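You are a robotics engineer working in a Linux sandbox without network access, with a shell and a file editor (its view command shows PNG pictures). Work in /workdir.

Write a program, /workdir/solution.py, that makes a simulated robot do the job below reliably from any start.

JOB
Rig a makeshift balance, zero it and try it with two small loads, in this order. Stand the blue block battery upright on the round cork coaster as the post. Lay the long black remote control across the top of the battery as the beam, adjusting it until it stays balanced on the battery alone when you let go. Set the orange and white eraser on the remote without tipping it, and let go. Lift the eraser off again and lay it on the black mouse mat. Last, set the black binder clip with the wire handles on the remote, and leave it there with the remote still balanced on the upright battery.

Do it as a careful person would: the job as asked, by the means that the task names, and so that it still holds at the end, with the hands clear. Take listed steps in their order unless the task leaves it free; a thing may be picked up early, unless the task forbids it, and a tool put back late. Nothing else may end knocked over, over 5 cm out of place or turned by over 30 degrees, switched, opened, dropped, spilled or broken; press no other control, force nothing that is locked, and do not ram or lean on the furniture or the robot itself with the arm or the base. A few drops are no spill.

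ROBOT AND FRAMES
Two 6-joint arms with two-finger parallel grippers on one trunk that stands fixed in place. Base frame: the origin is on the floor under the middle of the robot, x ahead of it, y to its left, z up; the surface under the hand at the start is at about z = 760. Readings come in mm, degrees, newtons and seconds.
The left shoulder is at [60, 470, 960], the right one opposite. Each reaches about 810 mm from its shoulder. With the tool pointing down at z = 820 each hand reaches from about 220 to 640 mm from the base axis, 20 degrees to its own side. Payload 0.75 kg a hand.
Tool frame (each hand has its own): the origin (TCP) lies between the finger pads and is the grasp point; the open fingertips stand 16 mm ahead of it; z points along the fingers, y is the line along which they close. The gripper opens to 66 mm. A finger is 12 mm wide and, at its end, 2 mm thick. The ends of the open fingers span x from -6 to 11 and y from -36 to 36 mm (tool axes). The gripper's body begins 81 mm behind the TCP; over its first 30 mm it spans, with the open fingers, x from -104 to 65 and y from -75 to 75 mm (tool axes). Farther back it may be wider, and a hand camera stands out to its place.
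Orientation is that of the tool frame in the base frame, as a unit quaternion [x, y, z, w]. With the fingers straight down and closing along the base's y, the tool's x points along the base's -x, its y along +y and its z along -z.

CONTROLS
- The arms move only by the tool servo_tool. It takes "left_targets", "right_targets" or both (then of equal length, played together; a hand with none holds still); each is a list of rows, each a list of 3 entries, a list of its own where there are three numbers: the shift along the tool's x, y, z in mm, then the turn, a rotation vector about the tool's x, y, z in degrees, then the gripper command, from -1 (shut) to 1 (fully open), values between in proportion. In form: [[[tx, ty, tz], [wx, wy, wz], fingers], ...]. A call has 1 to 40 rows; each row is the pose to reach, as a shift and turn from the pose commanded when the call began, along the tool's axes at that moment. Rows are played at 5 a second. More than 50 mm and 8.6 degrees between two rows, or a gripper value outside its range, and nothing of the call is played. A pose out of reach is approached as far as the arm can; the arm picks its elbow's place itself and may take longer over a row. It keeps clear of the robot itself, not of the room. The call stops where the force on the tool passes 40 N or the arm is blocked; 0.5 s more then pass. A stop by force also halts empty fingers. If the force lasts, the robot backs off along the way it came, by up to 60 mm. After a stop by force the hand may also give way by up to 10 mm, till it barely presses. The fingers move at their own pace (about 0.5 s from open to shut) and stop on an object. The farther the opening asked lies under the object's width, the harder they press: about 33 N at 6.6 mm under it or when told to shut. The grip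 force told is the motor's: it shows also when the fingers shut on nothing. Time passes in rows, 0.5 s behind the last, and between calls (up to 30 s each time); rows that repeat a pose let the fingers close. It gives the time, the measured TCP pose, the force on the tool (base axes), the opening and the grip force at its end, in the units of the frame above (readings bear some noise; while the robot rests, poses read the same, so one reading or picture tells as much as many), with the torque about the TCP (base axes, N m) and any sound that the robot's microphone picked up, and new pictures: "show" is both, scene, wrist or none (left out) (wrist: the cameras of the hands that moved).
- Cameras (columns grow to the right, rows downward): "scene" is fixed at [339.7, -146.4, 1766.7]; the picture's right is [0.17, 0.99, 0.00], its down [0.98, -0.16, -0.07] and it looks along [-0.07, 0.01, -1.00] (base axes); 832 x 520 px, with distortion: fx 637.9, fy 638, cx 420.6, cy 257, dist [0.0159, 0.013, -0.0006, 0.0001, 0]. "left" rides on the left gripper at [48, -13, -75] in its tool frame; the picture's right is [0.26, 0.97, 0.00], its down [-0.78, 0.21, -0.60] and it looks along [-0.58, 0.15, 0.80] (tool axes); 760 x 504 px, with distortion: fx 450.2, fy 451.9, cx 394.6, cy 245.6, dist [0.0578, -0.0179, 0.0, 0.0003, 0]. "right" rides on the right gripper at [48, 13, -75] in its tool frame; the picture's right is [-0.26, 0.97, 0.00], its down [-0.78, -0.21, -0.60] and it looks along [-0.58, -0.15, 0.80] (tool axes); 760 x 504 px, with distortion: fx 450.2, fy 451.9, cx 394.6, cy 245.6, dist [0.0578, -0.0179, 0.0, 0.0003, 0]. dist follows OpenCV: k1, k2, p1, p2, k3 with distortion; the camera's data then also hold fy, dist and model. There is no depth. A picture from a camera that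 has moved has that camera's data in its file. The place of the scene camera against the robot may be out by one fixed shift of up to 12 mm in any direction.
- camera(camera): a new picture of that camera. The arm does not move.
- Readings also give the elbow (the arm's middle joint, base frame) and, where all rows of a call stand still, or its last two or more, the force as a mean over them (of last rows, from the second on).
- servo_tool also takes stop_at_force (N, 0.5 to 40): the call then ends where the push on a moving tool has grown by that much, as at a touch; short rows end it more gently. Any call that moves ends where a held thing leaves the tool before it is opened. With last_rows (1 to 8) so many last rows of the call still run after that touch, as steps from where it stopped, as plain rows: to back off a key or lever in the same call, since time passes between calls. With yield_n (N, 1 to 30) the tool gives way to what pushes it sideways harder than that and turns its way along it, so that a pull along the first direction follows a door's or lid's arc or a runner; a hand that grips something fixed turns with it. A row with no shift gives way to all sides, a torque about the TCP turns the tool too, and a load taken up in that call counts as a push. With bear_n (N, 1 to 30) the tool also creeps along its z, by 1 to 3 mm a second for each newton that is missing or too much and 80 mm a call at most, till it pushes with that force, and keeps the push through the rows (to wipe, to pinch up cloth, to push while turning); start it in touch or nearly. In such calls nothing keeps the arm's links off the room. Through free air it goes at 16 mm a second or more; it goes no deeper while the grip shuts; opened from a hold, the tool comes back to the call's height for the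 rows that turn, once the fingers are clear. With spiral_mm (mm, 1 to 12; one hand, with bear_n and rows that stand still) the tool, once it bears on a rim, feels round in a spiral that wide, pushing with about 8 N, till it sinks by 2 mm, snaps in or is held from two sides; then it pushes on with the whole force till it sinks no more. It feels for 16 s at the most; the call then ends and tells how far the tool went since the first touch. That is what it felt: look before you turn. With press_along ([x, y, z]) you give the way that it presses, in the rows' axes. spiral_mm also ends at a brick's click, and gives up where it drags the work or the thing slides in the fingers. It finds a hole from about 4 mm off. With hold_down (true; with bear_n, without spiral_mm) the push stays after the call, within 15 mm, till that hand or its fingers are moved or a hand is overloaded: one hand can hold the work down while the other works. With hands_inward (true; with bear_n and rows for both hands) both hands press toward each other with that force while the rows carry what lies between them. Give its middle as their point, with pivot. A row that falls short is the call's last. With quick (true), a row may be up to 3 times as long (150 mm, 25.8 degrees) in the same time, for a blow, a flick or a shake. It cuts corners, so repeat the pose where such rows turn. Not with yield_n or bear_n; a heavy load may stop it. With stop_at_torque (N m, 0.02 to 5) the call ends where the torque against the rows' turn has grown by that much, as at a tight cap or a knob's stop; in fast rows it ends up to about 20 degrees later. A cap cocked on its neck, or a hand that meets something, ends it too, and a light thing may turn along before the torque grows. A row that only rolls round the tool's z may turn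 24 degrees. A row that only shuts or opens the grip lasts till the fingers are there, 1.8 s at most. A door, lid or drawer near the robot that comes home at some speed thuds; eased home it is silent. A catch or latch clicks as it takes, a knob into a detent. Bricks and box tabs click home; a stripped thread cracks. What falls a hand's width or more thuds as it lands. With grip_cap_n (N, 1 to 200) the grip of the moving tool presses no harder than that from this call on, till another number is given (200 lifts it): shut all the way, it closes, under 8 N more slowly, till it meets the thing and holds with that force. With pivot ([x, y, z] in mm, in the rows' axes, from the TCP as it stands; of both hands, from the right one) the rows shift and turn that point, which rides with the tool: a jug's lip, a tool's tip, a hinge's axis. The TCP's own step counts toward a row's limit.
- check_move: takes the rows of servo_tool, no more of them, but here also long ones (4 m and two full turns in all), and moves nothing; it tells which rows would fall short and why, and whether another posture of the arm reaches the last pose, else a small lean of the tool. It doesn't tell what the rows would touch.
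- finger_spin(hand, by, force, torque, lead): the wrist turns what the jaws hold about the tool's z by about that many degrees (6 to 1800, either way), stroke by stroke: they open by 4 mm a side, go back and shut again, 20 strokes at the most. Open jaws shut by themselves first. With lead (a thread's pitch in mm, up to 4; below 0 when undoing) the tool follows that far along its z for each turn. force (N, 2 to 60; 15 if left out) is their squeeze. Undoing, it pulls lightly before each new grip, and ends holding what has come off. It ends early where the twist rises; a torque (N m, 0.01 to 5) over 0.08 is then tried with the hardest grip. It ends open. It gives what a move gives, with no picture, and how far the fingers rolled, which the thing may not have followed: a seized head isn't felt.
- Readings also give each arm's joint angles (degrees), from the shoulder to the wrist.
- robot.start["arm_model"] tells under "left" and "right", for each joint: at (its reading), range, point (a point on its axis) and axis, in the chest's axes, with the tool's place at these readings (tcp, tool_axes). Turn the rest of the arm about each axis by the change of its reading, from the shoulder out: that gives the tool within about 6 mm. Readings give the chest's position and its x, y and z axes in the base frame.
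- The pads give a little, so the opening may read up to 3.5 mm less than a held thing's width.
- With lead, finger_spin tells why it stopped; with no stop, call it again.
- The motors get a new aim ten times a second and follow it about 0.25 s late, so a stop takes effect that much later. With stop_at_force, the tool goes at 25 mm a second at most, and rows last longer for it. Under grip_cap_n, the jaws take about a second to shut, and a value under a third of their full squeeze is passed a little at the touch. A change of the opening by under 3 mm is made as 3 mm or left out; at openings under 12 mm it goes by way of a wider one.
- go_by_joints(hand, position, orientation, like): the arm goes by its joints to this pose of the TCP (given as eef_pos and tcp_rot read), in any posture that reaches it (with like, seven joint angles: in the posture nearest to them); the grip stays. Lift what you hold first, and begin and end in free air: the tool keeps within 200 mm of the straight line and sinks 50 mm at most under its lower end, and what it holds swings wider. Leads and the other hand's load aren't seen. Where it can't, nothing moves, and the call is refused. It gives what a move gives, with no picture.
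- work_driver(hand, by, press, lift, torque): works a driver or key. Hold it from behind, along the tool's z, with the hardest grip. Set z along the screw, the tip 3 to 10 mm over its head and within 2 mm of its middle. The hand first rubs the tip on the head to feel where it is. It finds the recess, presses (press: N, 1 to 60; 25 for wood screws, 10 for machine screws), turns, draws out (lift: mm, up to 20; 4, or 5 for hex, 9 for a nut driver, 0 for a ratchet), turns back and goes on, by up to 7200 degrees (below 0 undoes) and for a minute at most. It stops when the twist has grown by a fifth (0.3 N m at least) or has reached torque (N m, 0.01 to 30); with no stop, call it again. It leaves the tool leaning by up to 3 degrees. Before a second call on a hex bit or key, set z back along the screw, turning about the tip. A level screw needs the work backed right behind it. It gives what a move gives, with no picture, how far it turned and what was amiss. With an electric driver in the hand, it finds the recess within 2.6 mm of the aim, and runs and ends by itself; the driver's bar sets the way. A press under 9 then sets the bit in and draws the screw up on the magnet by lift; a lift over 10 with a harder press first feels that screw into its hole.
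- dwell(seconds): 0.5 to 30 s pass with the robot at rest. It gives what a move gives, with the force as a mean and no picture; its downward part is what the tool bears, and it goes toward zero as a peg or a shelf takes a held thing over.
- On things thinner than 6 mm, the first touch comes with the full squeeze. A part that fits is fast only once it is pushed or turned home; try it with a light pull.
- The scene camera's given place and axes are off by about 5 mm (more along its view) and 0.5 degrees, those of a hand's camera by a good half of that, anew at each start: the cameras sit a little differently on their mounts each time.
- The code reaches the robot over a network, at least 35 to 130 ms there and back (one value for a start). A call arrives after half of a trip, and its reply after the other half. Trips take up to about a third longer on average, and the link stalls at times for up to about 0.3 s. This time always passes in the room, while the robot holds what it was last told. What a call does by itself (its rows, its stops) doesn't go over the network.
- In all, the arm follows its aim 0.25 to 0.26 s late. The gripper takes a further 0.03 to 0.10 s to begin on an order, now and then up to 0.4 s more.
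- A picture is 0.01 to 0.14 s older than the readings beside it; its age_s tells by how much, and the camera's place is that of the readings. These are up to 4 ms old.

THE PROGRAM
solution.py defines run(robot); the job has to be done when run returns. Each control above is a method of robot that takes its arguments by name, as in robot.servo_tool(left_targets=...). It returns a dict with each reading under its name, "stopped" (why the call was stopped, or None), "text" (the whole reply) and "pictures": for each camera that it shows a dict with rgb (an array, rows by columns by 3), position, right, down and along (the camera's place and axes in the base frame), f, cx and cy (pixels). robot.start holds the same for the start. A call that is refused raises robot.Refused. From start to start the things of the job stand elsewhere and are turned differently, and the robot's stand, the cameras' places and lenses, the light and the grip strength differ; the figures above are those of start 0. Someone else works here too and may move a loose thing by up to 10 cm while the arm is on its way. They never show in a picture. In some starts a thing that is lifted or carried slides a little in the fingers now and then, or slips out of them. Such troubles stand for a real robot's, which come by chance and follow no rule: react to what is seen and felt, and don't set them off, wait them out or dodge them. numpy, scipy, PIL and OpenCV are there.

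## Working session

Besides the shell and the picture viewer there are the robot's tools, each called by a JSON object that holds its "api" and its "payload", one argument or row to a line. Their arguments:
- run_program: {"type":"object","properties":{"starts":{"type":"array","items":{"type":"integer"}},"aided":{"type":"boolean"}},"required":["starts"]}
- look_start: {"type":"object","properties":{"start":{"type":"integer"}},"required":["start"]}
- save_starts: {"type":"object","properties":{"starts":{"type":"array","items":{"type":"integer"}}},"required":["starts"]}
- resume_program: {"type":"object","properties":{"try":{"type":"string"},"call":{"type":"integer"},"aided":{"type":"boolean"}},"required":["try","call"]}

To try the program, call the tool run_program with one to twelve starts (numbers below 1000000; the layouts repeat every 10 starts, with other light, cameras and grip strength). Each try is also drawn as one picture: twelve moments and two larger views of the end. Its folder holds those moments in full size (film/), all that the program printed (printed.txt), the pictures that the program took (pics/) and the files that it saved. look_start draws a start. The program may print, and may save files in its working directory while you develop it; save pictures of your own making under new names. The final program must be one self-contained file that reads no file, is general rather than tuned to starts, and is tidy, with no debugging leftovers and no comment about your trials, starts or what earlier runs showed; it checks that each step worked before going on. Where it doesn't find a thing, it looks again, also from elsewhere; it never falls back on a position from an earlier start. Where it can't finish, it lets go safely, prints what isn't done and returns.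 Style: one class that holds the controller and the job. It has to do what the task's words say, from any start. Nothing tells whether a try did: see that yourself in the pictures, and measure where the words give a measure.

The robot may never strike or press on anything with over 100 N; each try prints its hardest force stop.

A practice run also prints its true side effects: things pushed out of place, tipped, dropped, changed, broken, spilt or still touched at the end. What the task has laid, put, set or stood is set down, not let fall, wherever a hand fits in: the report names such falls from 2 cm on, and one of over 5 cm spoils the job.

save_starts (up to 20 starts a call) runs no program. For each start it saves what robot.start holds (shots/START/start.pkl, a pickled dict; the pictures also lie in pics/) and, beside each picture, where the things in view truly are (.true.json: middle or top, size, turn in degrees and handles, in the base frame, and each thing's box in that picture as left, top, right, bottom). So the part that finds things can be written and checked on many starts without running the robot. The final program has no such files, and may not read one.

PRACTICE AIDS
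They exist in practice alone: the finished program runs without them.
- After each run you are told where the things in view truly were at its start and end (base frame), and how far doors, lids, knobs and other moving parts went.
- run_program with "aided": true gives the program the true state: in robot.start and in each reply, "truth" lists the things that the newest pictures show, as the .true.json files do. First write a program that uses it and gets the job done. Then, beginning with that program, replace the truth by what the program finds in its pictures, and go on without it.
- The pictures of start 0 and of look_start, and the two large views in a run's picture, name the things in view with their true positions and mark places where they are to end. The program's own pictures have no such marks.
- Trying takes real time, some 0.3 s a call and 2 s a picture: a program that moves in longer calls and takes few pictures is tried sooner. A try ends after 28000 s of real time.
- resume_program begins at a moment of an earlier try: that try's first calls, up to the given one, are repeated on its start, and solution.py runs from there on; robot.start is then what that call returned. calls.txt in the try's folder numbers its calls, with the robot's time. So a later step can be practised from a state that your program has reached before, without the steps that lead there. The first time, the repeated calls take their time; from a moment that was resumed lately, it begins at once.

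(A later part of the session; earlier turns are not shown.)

View /workdir/pics/m0.png

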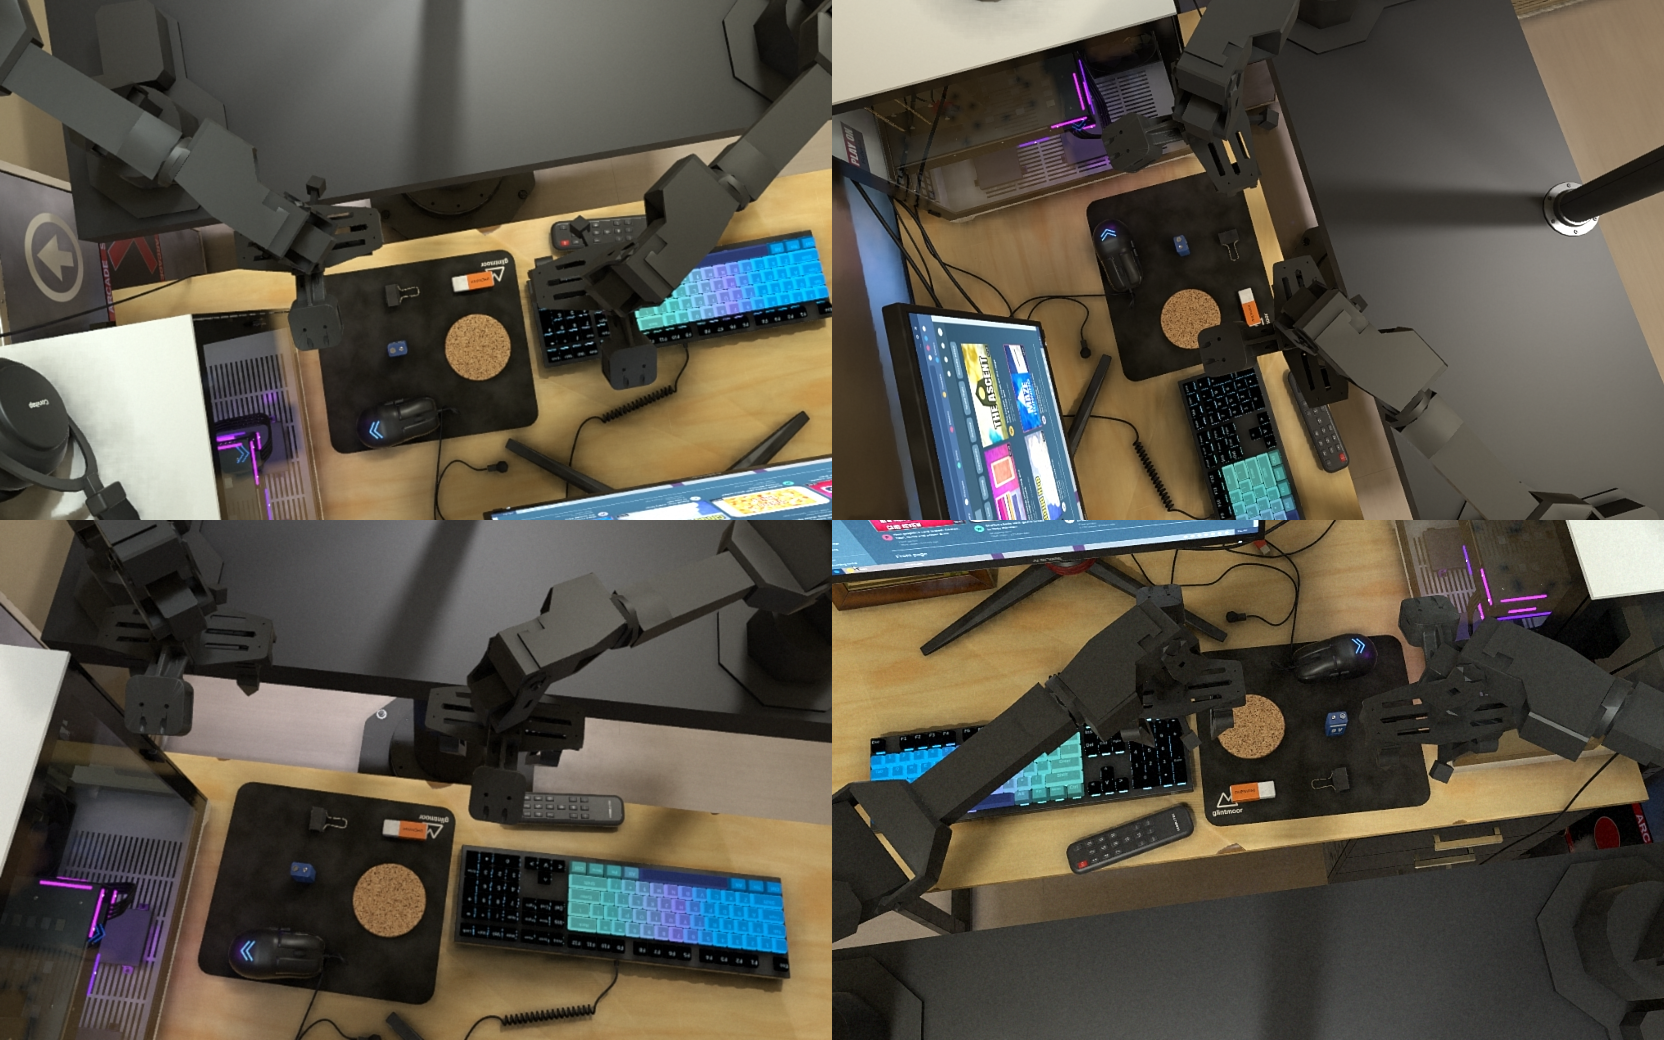

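View /workdir/pics/m1.png

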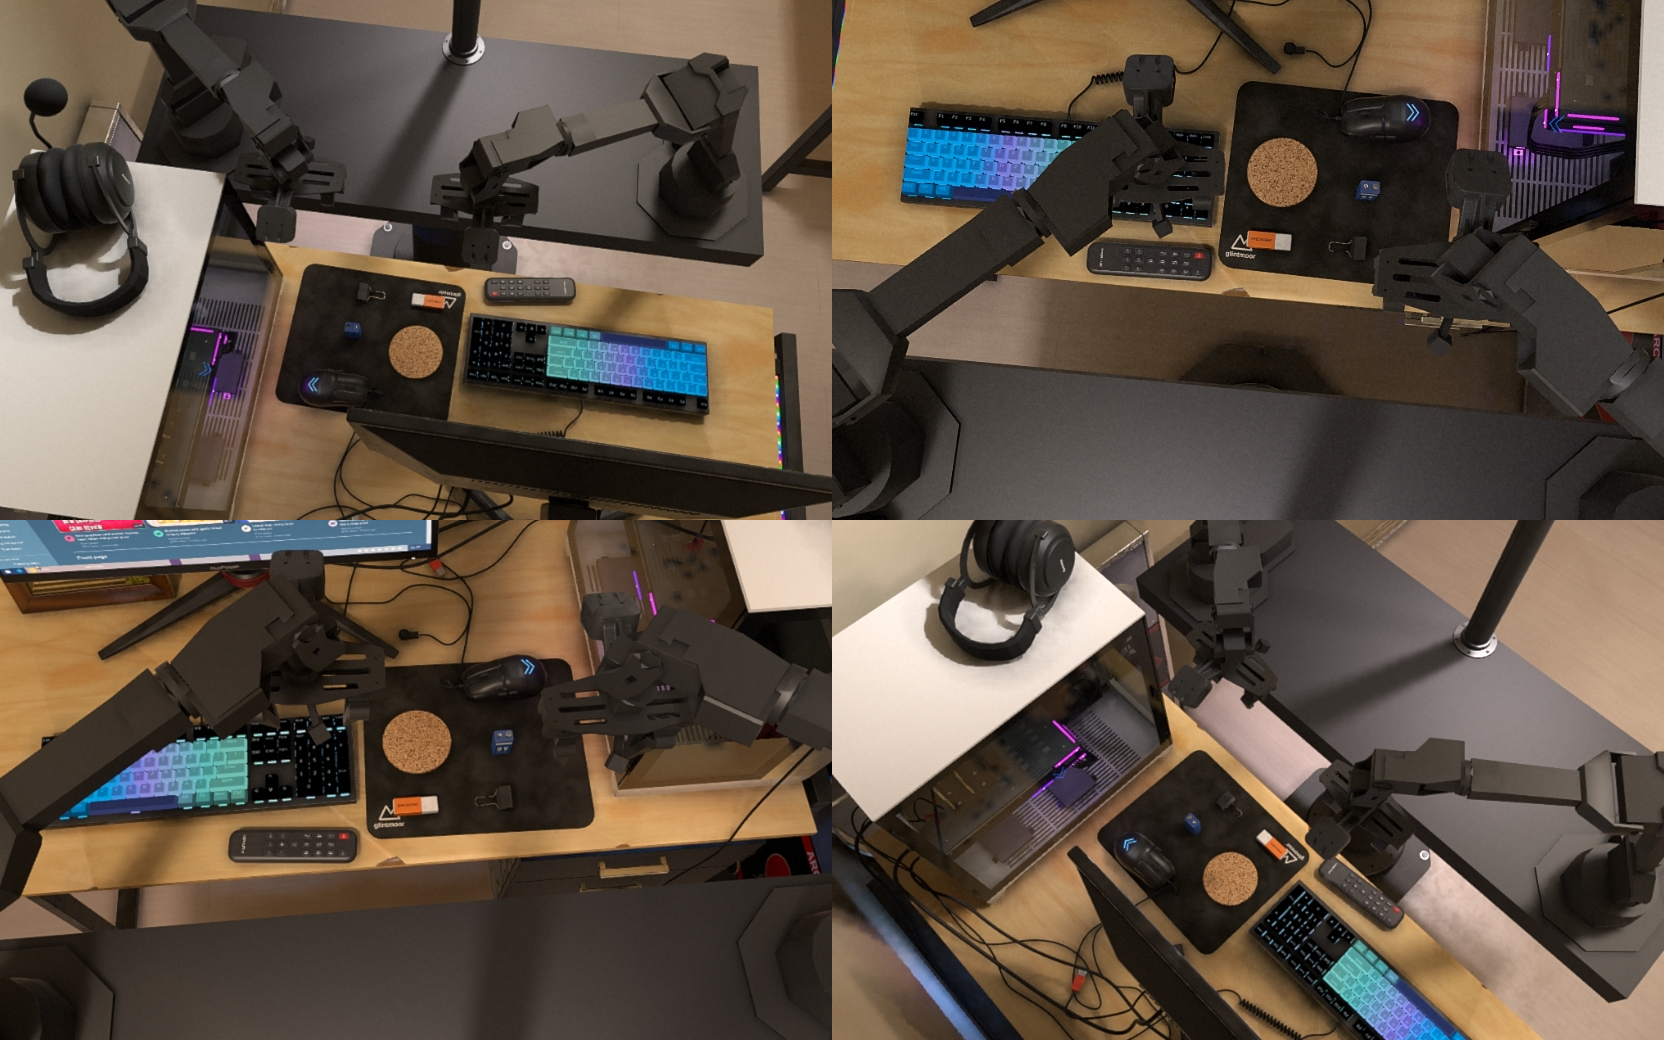

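View /workdir/pics/m2.png

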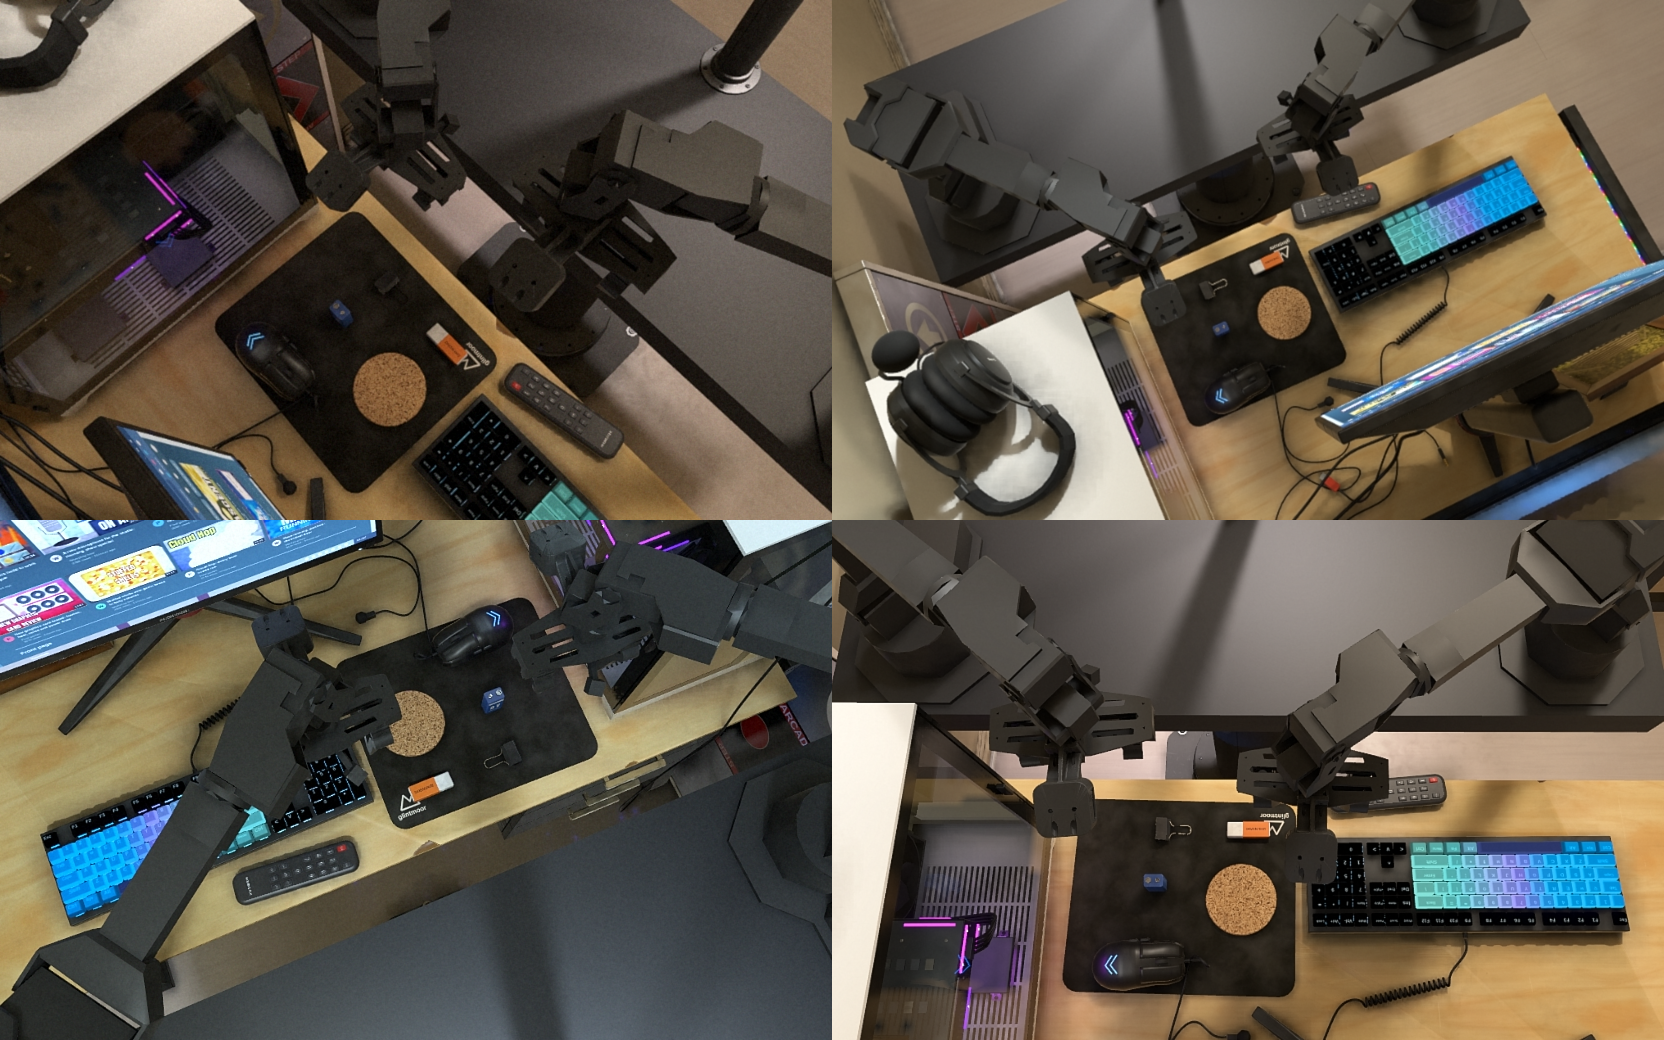

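```bash
mkdir -p /workdir/dev; cd /workdir; cat > dev/base.py <<'EOF'
import numpy as np, pickle, time
from scipy.spatial.transform import Rotation as Rot

SH={'left':np.array([60,470,960.]),'right':np.array([60,-470,960.])}
def orient(heading, lean=0.):
    """heading: direction (deg) in which the camera looks; lean>0 tips the fingers that way."""
    R0=np.diag([-1.,1,-1])
    return Rot.from_euler('z',heading,degrees=True).as_matrix()@Rot.from_euler('y',-lean,degrees=True).as_matrix()@R0
def radial(h,p):
    d=np.array(p[:2])-SH[h][:2]; return np.degrees(np.arctan2(d[1],d[0]))
class X:
    def __init__(s,robot):
        s.r=robot; s.last=dict(robot.start); s.log=[]
        s.grip={'left':1.,'right':1.}
        s.cmd={h:s.pose(h) for h in SH}
        s.rec('start',robot.start)
    def pose(s,h):
        return np.array(s.last[h+'_eef_pos'],float),Rot.from_quat(s.last[h+'_tcp_rot']).as_matrix()
    def rec(s,tag,o):
        s.last.update(o)
        d={k:v for k,v in o.items()}
        d['tag']=tag; d['cmd']={h:(s.cmd[h][0].copy(),s.cmd[h][1].copy()) for h in SH}
        s.log.append(d)
    def move(s,h,p,R=None,grip=None,step=25,astep=6,hold=0,tag='',**kw):
        p0,R0=s.cmd[h]; p=np.array(p,float)
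        if R is None: R=R0
        if grip is not None: s.grip[h]=grip
        d=R0.T@(p-p0); w=Rot.from_matrix(R0.T@R).as_rotvec(degrees=True)
        n=int(max(1,np.ceil(np.linalg.norm(d)/step),np.ceil(np.linalg.norm(w)/astep)))
        rows=[[list(d*k/n),list(w*k/n),s.grip[h]] for k in range(1,n+1)]
        rows+= [rows[-1]]*hold
        o=s.r.servo_tool(**{h+'_targets':rows},**kw)
        s.cmd[h]=(p,R)
        s.rec(tag,o)
        pm,Rm=s.pose(h)
        print(tag,h,'t',o['clock'],'cmd',p.round(1),'err',(pm-p).round(1),Rot.from_matrix(Rm@R.T).as_rotvec(degrees=True).round(1),'F',o[h+'_contact_force'],'gap',o[h+'_finger_gap'],o[h+'_grip_force'],'q',o[h+'_joint angles'],o['stopped'] or '')
        return o
    def cam(s,c,tag=''):
        o=s.r.camera(camera=c); s.rec(tag,o); return o
    def save(s):
        pickle.dump(s.log,open('log.pkl','wb'))
def truth(o,name):
    t=o['truth']
    if isinstance(t,dict): t=t.get('things',t)
    for x in t:
        if x['name']==name: return x
EOF
cat > dev/e1.py <<'EOF'
def run(robot):
    x=X(robot)
    print(type(robot.start['truth']), str(robot.start['truth'])[:600])
    T={n:np.array(truth(robot.start,n)['centre']) for n in ['block battery','coaster','remote control','eraser','binder clip']}
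    try:
        b=T['block battery']; c=T['coaster']; r=T['remote control']; k=T['binder clip']; e=T['eraser']
        o=x.move('left',[r[0]-30,r[1],950],orient(0),show='wrist',tag='L0')
        print(o['text'])
        x.move('left',[r[0],r[1],860],orient(-85,10),show='wrist',tag='L1')
        x.move('left',[r[0],r[1],820],orient(-85,25),show='wrist',tag='L2')
        x.move('left',[r[0],r[1]+60,950],orient(-60,0),show='both',tag='L3')
        x.move('right',[b[0]-70,b[1]+20,950],orient(20),show='wrist',tag='R0')
        x.move('right',[b[0]-20,b[1],870],orient(0),show='wrist',tag='R1')
        x.move('right',[b[0]-10,b[1],840],orient(0,10),show='wrist',tag='R2')
        x.move('right',[k[0],k[1],850],orient(45),show='wrist',tag='R3')
        x.move('right',[k[0],k[1],815],orient(90),show='wrist',tag='R4')
        x.move('right',[e[0],e[1],820],orient(90),show='wrist',tag='R5')
        o=x.move('right',[c[0]-20,c[1]-20,860],orient(45,15),show='wrist',tag='R6')
        print(o['text'])
        o=x.cam('scene'); print(o['text'], o.keys())
    finally:
        x.save()
EOF
cat dev/base.py dev/e1.py > solution.py
```

```text
(no output)
```

{"api": "run_program", "payload": {
  "starts": [0],
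  "aided": true
}}

```text
start 0: the program ran to its end; ended at 21 s after 12 calls; force stops 0; side effects: none; picture: runs/002_start0/film.png
truly, at the start (base frame, mm): block battery middle [410.0, -180.0, 787.0], turned -90.0 degrees; coaster middle [430.0, -60.0, 766.0], turned -90.0 degrees; remote control middle [290.0, 168.0, 769.0], turned 175.0 degrees; eraser middle [330.0, -50.0, 769.0], turned -90.0 degrees; mouse mat middle [422.0, -143.0, 761.0], turned -91.0 degrees; binder clip middle [330.0, -160.0, 771.0], turned 0.0 degrees; number pad enter key middle [370.0, 47.0, 786.0], slid to -0.0 (shut 0.0, open 4.0); number pad dot key middle [360.0, 66.0, 785.0], slid to -0.0 (shut 0.0, open 4.0); number pad three key middle [379.0, 66.0, 786.0], slid to -0.0 (shut 0.0, open 4.0); number pad two key middle [379.0, 85.0, 786.0], slid to -0.0 (shut 0.0, open 4.0); number pad zero key middle [360.0, 95.0, 785.0], slid to -0.0 (shut 0.0, open 4.0); number pad six key middle [398.0, 67.0, 787.0], slid to -0.0 (shut 0.0, open 4.0); number pad plus key middle [408.0, 48.0, 788.0], slid to -0.0 (shut 0.0, open 4.0); number pad five key middle [398.0, 86.0, 787.0], slid to -0.0 (shut 0.0, open 4.0); number pad one key middle [379.0, 104.0, 786.0], slid to -0.0 (shut 0.0, open 4.0); number pad nine key middle [417.0, 67.0, 788.0], slid to -0.0 (shut 0.0, open 4.0)
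truly, at the end (base frame, mm): block battery middle [410.0, -180.0, 787.0], turned -90.0 degrees; coaster middle [430.0, -60.0, 766.0], turned -90.0 degrees; remote control middle [290.0, 168.0, 769.0], turned 175.0 degrees; eraser middle [330.0, -50.0, 769.0], turned -90.0 degrees; mouse mat middle [422.0, -143.0, 761.0], turned -91.0 degrees; binder clip middle [330.0, -160.0, 771.0], turned 0.0 degrees; left mouse button middle [502.0, -169.0, 789.0], slid to -0.0 (shut 0.0, open 1.0); number pad plus key middle [408.0, 48.0, 788.0], slid to -0.0 (shut 0.0, open 4.0); number pad minus key middle [436.0, 48.0, 790.0], slid to -0.0 (shut 0.0, open 4.0); number pad enter key middle [370.0, 47.0, 786.0], slid to -0.0 (shut 0.0, open 4.0); forward thumb button middle [488.0, -191.0, 784.0], slid to -0.0 (shut 0.0, open 1.0); lock key middle [460.0, 48.0, 791.0], slid to -0.0 (shut 0.0, open 4.0); scroll wheel middle [517.0, -168.0, 786.0], turned to -0.0 degrees (shut 0.0, open 360.0); number pad nine key middle [417.0, 67.0, 788.0], slid to -0.0 (shut 0.0, open 4.0); number pad six key middle [398.0, 67.0, 787.0], slid to -0.0 (shut 0.0, open 4.0); number pad star key middle [436.0, 67.0, 790.0], slid to -0.0 (shut 0.0, open 4.0)
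truly, parts that move: number pad enter key slides from 0 (shut) to 4 (open) mm: -0 at the start, -0 to -0 on the way, -0 at the end; number pad dot key slides from 0 (shut) to 4 (open) mm: -0 at the start, -0 to -0 on the way, -0 at the end; number pad three key slides from 0 (shut) to 4 (open) mm: -0 at the start, -0 to -0 on the way, -0 at the end; number pad two key slides from 0 (shut) to 4 (open) mm: -0 at the start, -0 to -0 on the way, -0 at the end; number pad zero key slides from 0 (shut) to 4 (open) mm: -0 at the start, -0 to -0 on the way, -0 at the end; number pad six key slides from 0 (shut) to 4 (open) mm: -0 at the start, -0 to -0 on the way, -0 at the end; number pad plus key slides from 0 (shut) to 4 (open) mm: -0 at the start, -0 to -0 on the way, -0 at the end; number pad five key slides from 0 (shut) to 4 (open) mm: -0 at the start, -0 to -0 on the way, -0 at the end
z of: [230.0, -110.0]
chest position: [-0.0, 0.0, 960.3]
chest axes: [[1.0, 0.0, 0.0], [0.0, 1.0, 0.0], [0.0, 0.0, 1.0]]
L1 left t 5.5 cmd [290. 168. 860.] err [ 0.7 -1.2  7.5] [-0.8 -0.6  0.1] F [0.0, -2.0, 5.3] gap 65.9 0.0 q [49.8, 9.8, 0.0, 117.4, 8.2, 43.8, -40.7] 
L2 left t 6.7 cmd [290. 168. 820.] err [ 0.6 -4.3  8.3] [-0.7 -0.8 -0.8] F [1.0, -1.2, 6.1] gap 65.9 0.1 q [44.8, 12.4, 0.0, 128.2, 41.2, 24.7, -76.8] 
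L3 left t 8.5 cmd [290. 228. 950.] err [-1.2  0.2 -5.2] [ 0.3  0.8 -0.5] F [0.2, -1.4, -8.6] gap 65.9 0.1 q [46.4, -0.2, 0.0, 112.8, 0.4, 68.1, -14.3] 
R0 right t 10.1 cmd [ 340. -160.  950.] err [-4.3 -3.1  1.5] [-0.1  0.1 -0.1] F [-9.5, -9.9, -0.2] gap 65.9 0.0 q [48.1, 13.1, 0.0, 93.8, 0.0, 73.3, 28.2] 
R1 right t 11.5 cmd [ 390. -180.  870.] err [-3.1  1.6  3.6] [ 0.1 -0.1  0.5] F [-3.1, -2.1, 3.6] gap 65.9 0.1 q [41.7, 23.0, 0.0, 94.7, 0.1, 62.2, 41.2] 
R2 right t 12.4 cmd [ 400. -180.  840.] err [1.9 2.5 5.3] [ 0.5  0.1 -0.3] F [2.6, 0.7, 5.1] gap 65.9 0.1 q [43.4, 23.8, 0.0, 100.4, -8.5, 48.6, 49.0] 
R3 right t 14.6 cmd [ 330. -160.  850.] err [  1.   -1.9 -11.2] [-0.8  0.5 -0.5] F [10.0, 11.3, -6.4] gap 65.9 0.1 q [48.7, 22.6, 0.0, 103.1, -0.1, 55.2, 4.2] 
R4 right t 16.8 cmd [ 330. -160.  815.] err [2.4 2.3 5.5] [ 0.5 -0.3 -0.1] F [1.5, 1.6, 6.1] gap 65.9 0.0 q [48.9, 24.5, 0.0, 104.3, 0.0, 50.6, -41.0] 
R5 right t 18.3 cmd [330. -50. 820.] err [-0.8 -3.   2. ] [ 0.2 -0.1  0. ] F [-8.5, -15.3, 1.4] gap 65.9 0.1 q [57.1, 37.5, 0.0, 80.3, 0.1, 61.9, -33.0] 
R6 right t 20.5 cmd [410. -80. 860.] err [ -1.   -2.  -18.4] [-1.7  1.5  0.4] F [14.3, 15.5, -5.2] gap 65.9 0.1 q [48.3, 33.1, 0.0, 85.3, -0.9, 48.9, 3.3] 
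clock: 20.5
left_eef_pos: [289.4, 227.2, 947.8]
left_tcp_rot: [0.501, 0.866, -0.001, -0.005]
left_contact_force: [2.9, -3.5, -4.0]
left_ft_torque: [-0.16, -0.08, 0.01]
left_finger_gap: 65.9
left_grip_force: 0.0
left_joint angles: [46.4, -0.4, 0.0, 112.4, 0.4, 68.4, -13.9]
left_elbow: [99.9, 428.0, 1260.0]
right_eef_pos: [409.0, -82.0, 841.6]
right_tcp_rot: [-0.384, 0.917, 0.042, 0.103]
right_contact_force: [14.3, 15.5, -5.2]
right_ft_torque: [-0.35, 0.24, 0.08]
right_finger_gap: 65.9
right_grip_force: 0.1
right_joint angles: [48.3, 33.1, 0.0, 85.3, -0.9, 48.9, 3.3]
right_elbow: [201.9, -309.9, 1179.1]
right joints allow a turn about the tool's z of: [170.0, -180.0]
chest position: [-0.0, 0.0, 960.3]
chest axes: [[1.0, 0.0, 0.0], [0.0, 1.0, 0.0], [0.0, 0.0, 1.0]]
taken dict_keys(['stopped', 'text', 'taken', 'truth', 'pictures'])
```

```bash
cd /workdir; ls runs/002_start0 runs/002_start0/pics | tr '\n' ' '; cat runs/002_start0/calls.txt | cut -c1-150; head -c 2500 runs/002_start0/printed.txt | tail -c 1500
cat > dev/mont.py <<'EOF'
import sys,cv2,numpy as np
def mont(ims,out,cols=2,scale=1.):
    h=max(i.shape[0] for i in ims); w=max(i.shape[1] for i in ims)
    ims=[cv2.copyMakeBorder(i,0,h-i.shape[0],0,w-i.shape[1],cv2.BORDER_CONSTANT) for i in ims]
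    while len(ims)%cols: ims.append(np.zeros_like(ims[0]))
    m=np.vstack([np.hstack(ims[i:i+cols]) for i in range(0,len(ims),cols)])
    if scale!=1: m=cv2.resize(m,None,fx=scale,fy=scale,interpolation=cv2.INTER_AREA if scale<1 else cv2.INTER_CUBIC)
    cv2.imwrite(out,m)
if __name__=='__main__':
    mont([cv2.imread(f) for f in sys.argv[4:]],sys.argv[1],int(sys.argv[2]),float(sys.argv[3]))
EOF

```

```text
runs/002_start0: calls.txt film film.png log.pkl pics printed.txt solution.py  runs/002_start0/pics: 000_left.json 000_left.png 000_right.json 000_right.png 000_scene.json 000_scene.png 001_left.json 001_left.png 002_left.json 002_left.png 004_left.json 004_left.png 005_left.json 005_left.png 005_scene.json 005_scene.png 006_right.json 006_right.png 007_right.json 007_right.png 008_right.json 008_right.png 009_right.json 009_right.png 011_right.json 011_right.png 012_right.json 012_right.png 013_right.json 013_right.png 015_scene.json 015_scene.png 1 2.0 s servo_tool
2 5.5 s servo_tool
3 6.7 s servo_tool
4 8.5 s servo_tool
5 10.1 s servo_tool
6 11.5 s servo_tool
7 12.4 s servo_tool
8 14.6 s servo_tool
9 16.8 s servo_tool
10 18.3 s servo_tool
11 20.5 s servo_tool
12 20.5 s camera
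0.0, 105.5, 0.1, 70.4, 56.0]
left_elbow: [108.1, 398.1, 1253.0]
right_eef_pos: [262.8, -237.5, 1001.9]
right_tcp_rot: [-0.001, 1.0, -0.002, -0.002]
right_contact_force: [1.1, 2.4, 1.4]
right_ft_torque: [-0.24, 0.16, 0.03]
right_finger_gap: 65.9
right_grip_force: 0.1
right_joint angles: [48.9, -8.1, 0.0, 110.4, 0.0, 78.1, 48.8]
right_elbow: [71.1, -458.2, 1265.0]
left joints allow a turn about the tool's z of: [230.0, -110.0]
chest position: [-0.0, 0.0, 960.3]
chest axes: [[1.0, 0.0, 0.0], [0.0, 1.0, 0.0], [0.0, 0.0, 1.0]]
L1 left t 5.5 cmd [290. 168. 860.] err [ 0.7 -1.2  7.5] [-0.8 -0.6  0.1] F [0.0, -2.0, 5.3] gap 65.9 0.0 q [49.8, 9.8, 0.0, 117.4, 8.2, 43.8, -40.7] 
L2 left t 6.7 cmd [290. 168. 820.] err [ 0.6 -4.3  8.3] [-0.7 -0.8 -0.8] F [1.0, -1.2, 6.1] gap 65.9 0.1 q [44.8, 12.4, 0.0, 128.2, 41.2, 24.7, -76.8] 
L3 left t 8.5 cmd [290. 228. 950.] err [-1.2  0.2 -5.2] [ 0.3  0.8 -0.5] F [0.2, -1.4, -8.6] gap 65.9 0.1 q [46.4, -0.2, 0.0, 112.8, 0.4, 68.1, -14.3] 
R0 right t 10.1 cmd [ 340. -160.  950.] err [-4.3 -3.1  1.5] [-0.1  0.1 -0.1] F [-9.5, -9.9, -0.2] gap 65.9 0.0 q [48.1, 13.1, 0.0, 93.8, 0.0, 73.3, 28.2] 
R1 right t 11.5 cmd [ 390. -180.  870.] err [-3.1  1.6  3.6] [ 0.1 -0.1  0.5] F [-3.1, -2.1, 3.6] gap 65.9 0.1 q [41.7, 23.0, 0.0, 94.7, 0.1, 62.2, 41.2] 
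R2 right t 12.4 cmd [ 400. -180.  840.] err [1.9 2.5 5.3] [ 0.5  0.1 -0.3] F [2.6, 0.7, 5.1] gap 65.9 0.1 q [43.4, 23.8, 0.0, 100.4, -8.5, 48.6, 49.0] 
R3 right t 14.6 cmd [ 330. -160.  850.] err [  1.   -1.
```

```bash
cd /workdir; P=runs/002_start0/pics; python3 dev/mont.py pics/a.png 2 1 $P/001_left.png $P/002_left.png $P/004_left.png $P/006_right.png; python3 dev/mont.py pics/b.png 2 1 $P/007_right.png $P/008_right.png $P/009_right.png $P/011_right.png $P/012_right.png $P/013_right.png
```

```text
(no output)
```

View /workdir/pics/a.png

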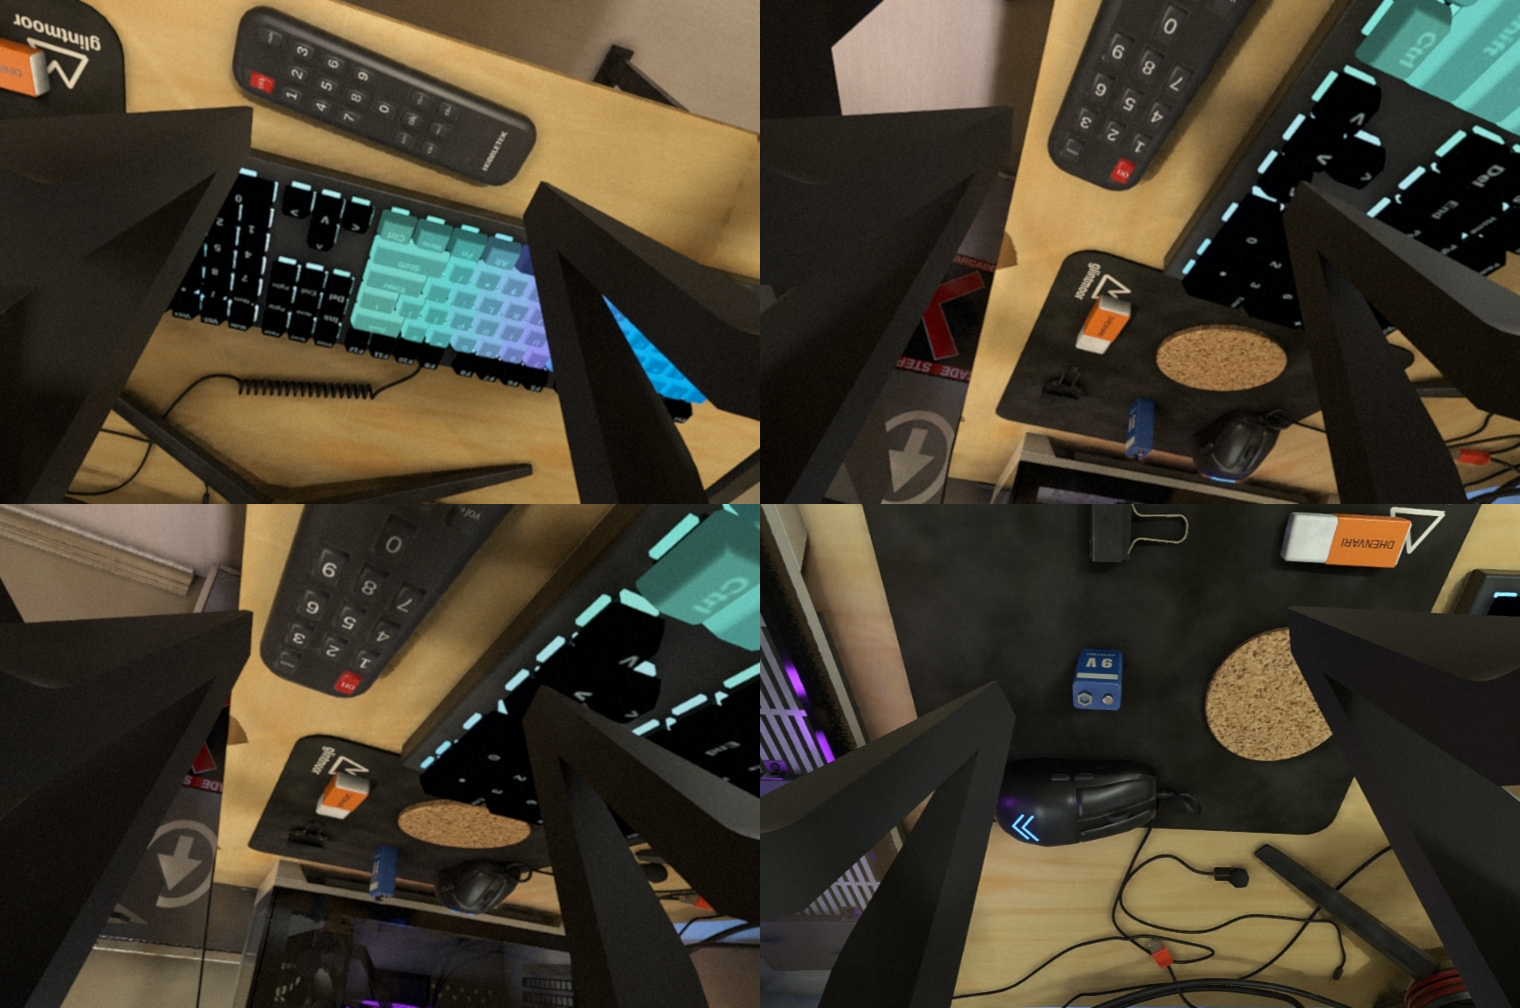

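View /workdir/pics/b.png

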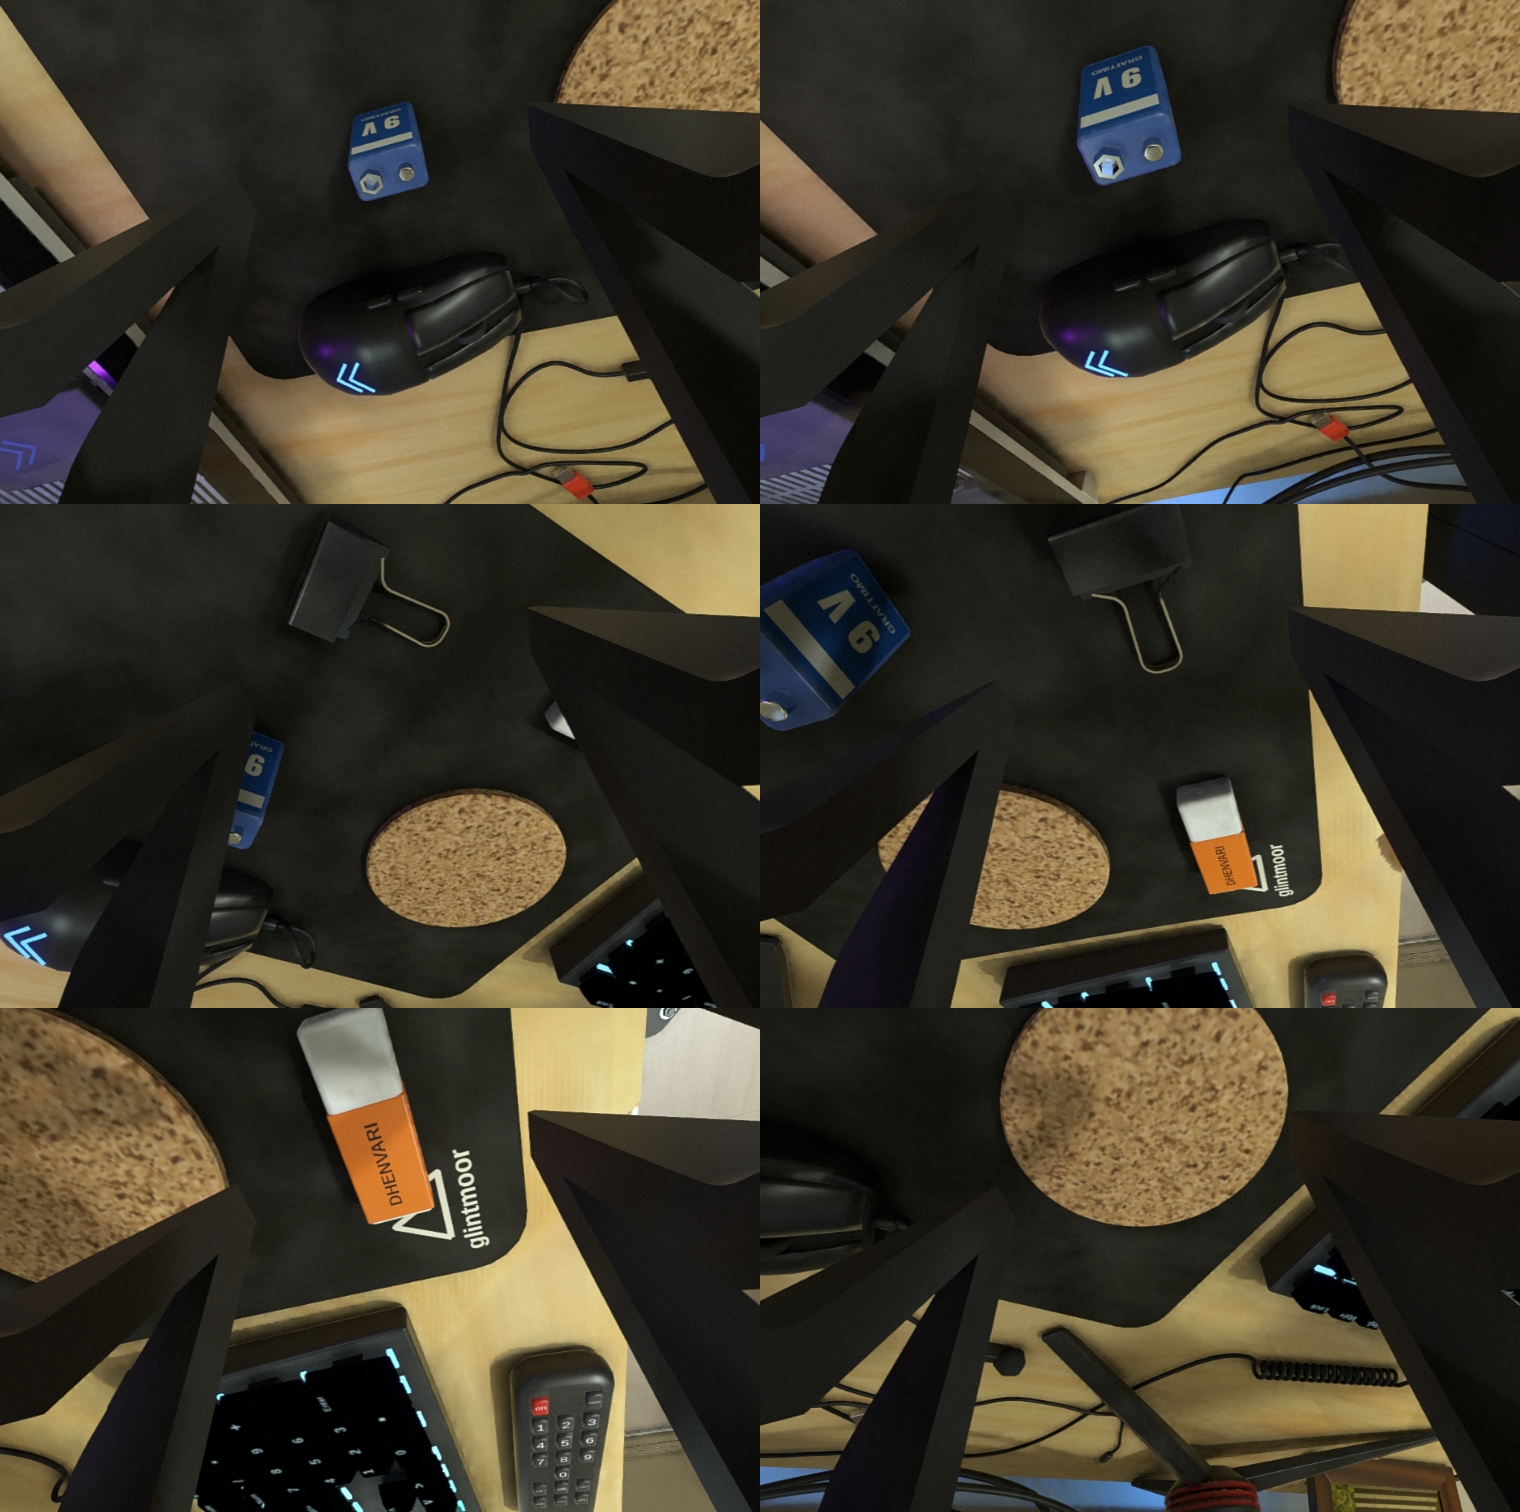

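```bash
cd /workdir; cat > dev/vis0.py <<'EOF'
import numpy as np, cv2, pickle
from scipy.spatial.transform import Rotation as Rot
class Cam:
    def __init__(s,p):
        s.rgb=p['rgb']; s.t=np.array(p['position'],float)
        R=np.stack([p['right'],p['down'],p['along']],1).astype(float)
        u,_,v=np.linalg.svd(R); s.R=u@v
        s.f=np.array([p['f'],p.get('fy',p['f'])]); s.c=np.array([p['cx'],p['cy']]); s.k=np.array(p['dist'],float)
        s.K=np.array([[s.f[0],0,s.c[0]],[0,s.f[1],s.c[1]],[0,0,1]])
    def proj(s,P,R=None,t=None):
        R=s.R if R is None else R; t=s.t if t is None else t
        Q=(np.asarray(P,float)-t)@R; z=np.maximum(Q[...,2],1); x=Q[...,0]/z; y=Q[...,1]/z
        r2=np.minimum(x*x+y*y,2.); k=s.k; d=1+k[0]*r2+k[1]*r2*r2+k[4]*r2**3
        return np.stack([x*d+2*k[2]*x*y+k[3]*(r2+2*x*x), y*d+k[2]*(r2+2*y*y)+2*k[3]*x*y],-1)*s.f+s.c
    def rays(s,uv):
        n=cv2.undistortPoints(np.asarray(uv,float).reshape(-1,1,2),s.K,s.k).reshape(-1,2)
        return np.c_[n,np.ones(len(n))]@s.R.T
    def onz(s,uv,z):
        d=s.rays(uv); return s.t+d*((z-s.t[2])/d[:,2])[:,None]
def rrect(a,b,r,n=8,m=20):
    P=[]
    for k,(sx,sy) in enumerate([(1,1),(-1,1),(-1,-1),(1,-1)]):
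        t=np.linspace(0,np.pi/2,n)+k*np.pi/2
        P.append(np.c_[sx*(a/2-r)+r*np.cos(t),sy*(b/2-r)+r*np.sin(t)])
    out=[]
    for k in range(4):
        out.append(P[k]); p=P[k][-1]; q=P[(k+1)%4][0]
        if np.linalg.norm(p-q)>1e-6: out.append(np.linspace(p,q,m+2)[1:-1])
    return np.vstack(out)
def outline(t,z,r):
    P=rrect(t['size'][0],t['size'][1],r); a=np.radians(t['yaw'])
    P=P@np.array([[np.cos(a),np.sin(a)],[-np.sin(a),np.cos(a)]])+t['centre'][:2]
    return np.c_[P,np.full(len(P),z)]
RAD={'block battery':2.5,'coaster':50,'remote control':12,'eraser':1,'mouse mat':20,'binder clip':0.1}
def draw(cam,things):
    im=cv2.cvtColor(cam.rgb,cv2.COLOR_RGB2BGR).copy()
    for t in things:
        if t['name'] in RAD:
            for z in t['foot_top_z']:
                P=outline(t,z,RAD[t['name']]); ok=((P-cam.t)@cam.R[:,2])>20
                uv=cam.proj(P)
                for i in range(len(P)):
                    if ok[i] and ok[i-1]: cv2.line(im,tuple((uv[i-1]*16).astype(int)),tuple((uv[i]*16).astype(int)),(0,255,0),1,cv2.LINE_AA,4)
        if 'box' in t and t['name'] in RAD:
            b=t['box']; cv2.rectangle(im,tuple(b[:2]),tuple(b[2:]),(255,0,255),1)
    return im
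EOF
python3 - <<'EOF'
import sys; sys.path.insert(0,'/workdir/dev')
from vis0 import *; from mont import mont
L=pickle.load(open('/workdir/runs/002_start0/log.pkl','rb'))
ims=[]
for d in L:
    if d['tag'] in('L0','R0','R1','R6'):
        for c,p in d['pictures'].items(): ims.append(draw(Cam(p),d['truth']))
mont(ims,'/workdir/pics/a.png')
print(L[-1]['taken'])
EOF
```

```text
(no output)
```

View /workdir/pics/a.png

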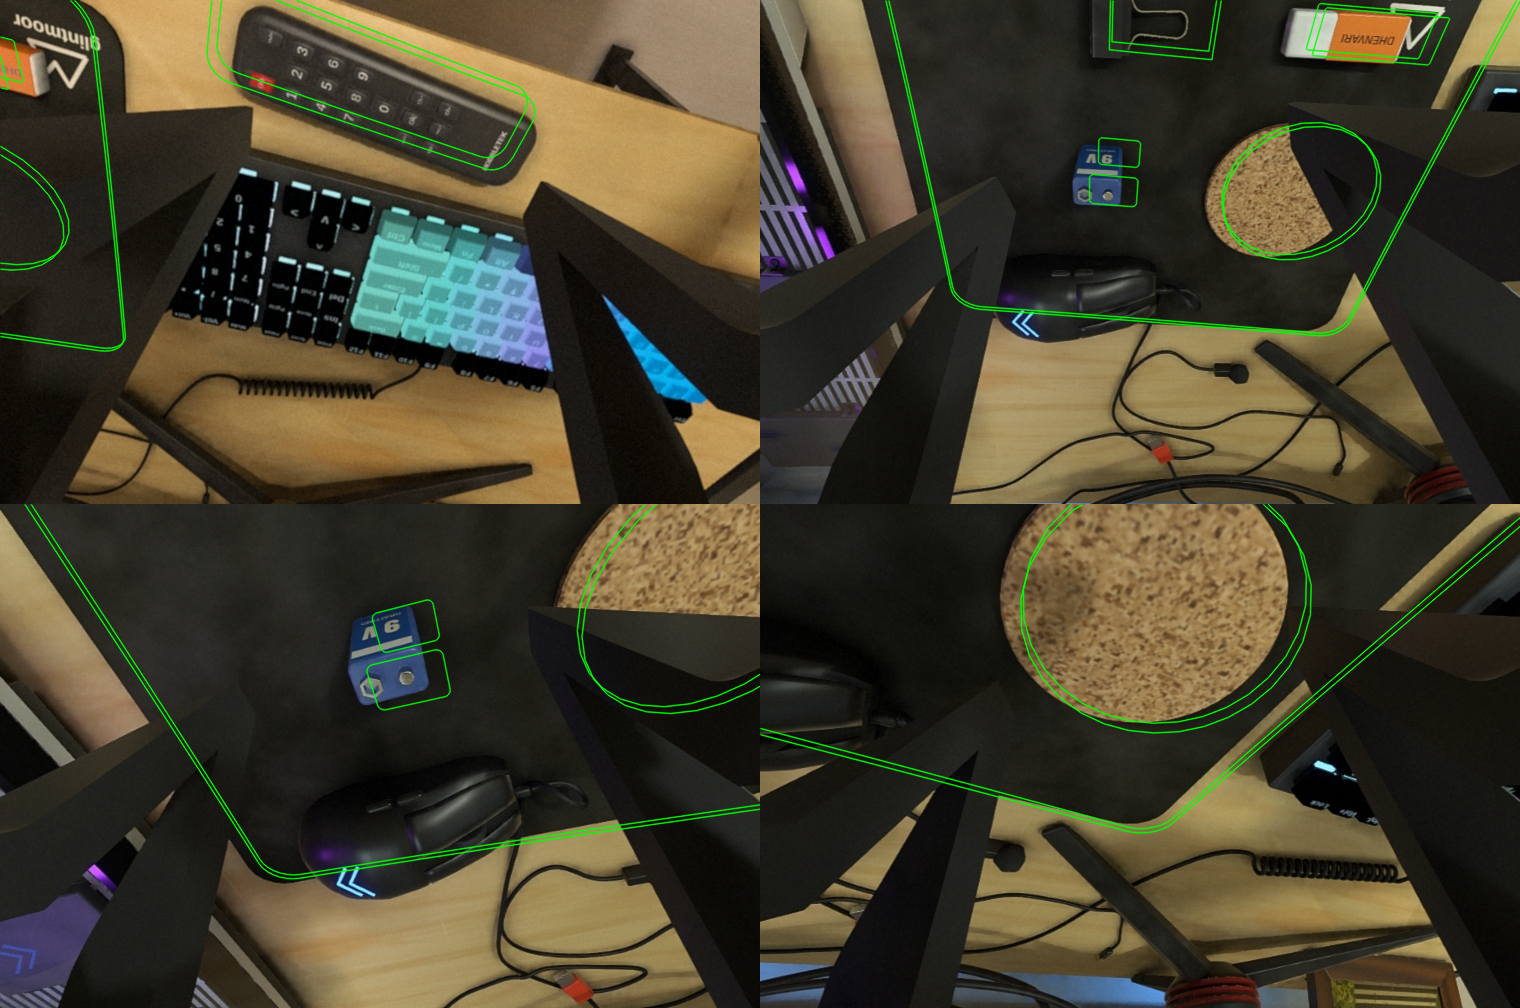

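```bash
cd /workdir; cat > dev/e2.py <<'EOF'
def run(robot):
    x=X(robot)
    T={n:np.array(truth(robot.start,n)['centre']) for n in ['block battery','coaster','remote control','eraser','binder clip']}
    c=T['coaster']
    def dw(h,t):
        o=robot.dwell(seconds=t); x.rec('dw',o); print('   dw',o['clock'],(x.pose(h)[0]-x.cmd[h][0]).round(1),o[h+'_contact_force'],o[h+'_joint angles'])
    try:
        x.move('left',[280,280,1000],orient(-45),tag='park')
        h='right'; R=orient(45,15); p=np.array([c[0],c[1],900.])
        x.move(h,p+[0,0,40],R,tag='a')
        for t in (0.5,1,2,4,8): dw(h,t)
        x.move(h,p,R,tag='down')
        for t in (0.5,1,2,4,8): dw(h,t)
        for k in range(1,5): x.move(h,p+[0,0,-2*k],R,tag='d2')
        for k in range(1,12): x.move(h,p+[0,0,-8+3*k],R,tag='u3')
        for t in (0.5,1,2,4,8): dw(h,t)
        for k in range(1,8): x.move(h,p+[-1.5*k,1.5*k,25],R,tag='l2')
        for k in range(1,8): x.move(h,p+[1.5*(k-7),1.5*(7-k),25],R,tag='r2')
    finally:
        x.save()
EOF
cat dev/base.py dev/e2.py > solution.py
```

```text
(no output)
```

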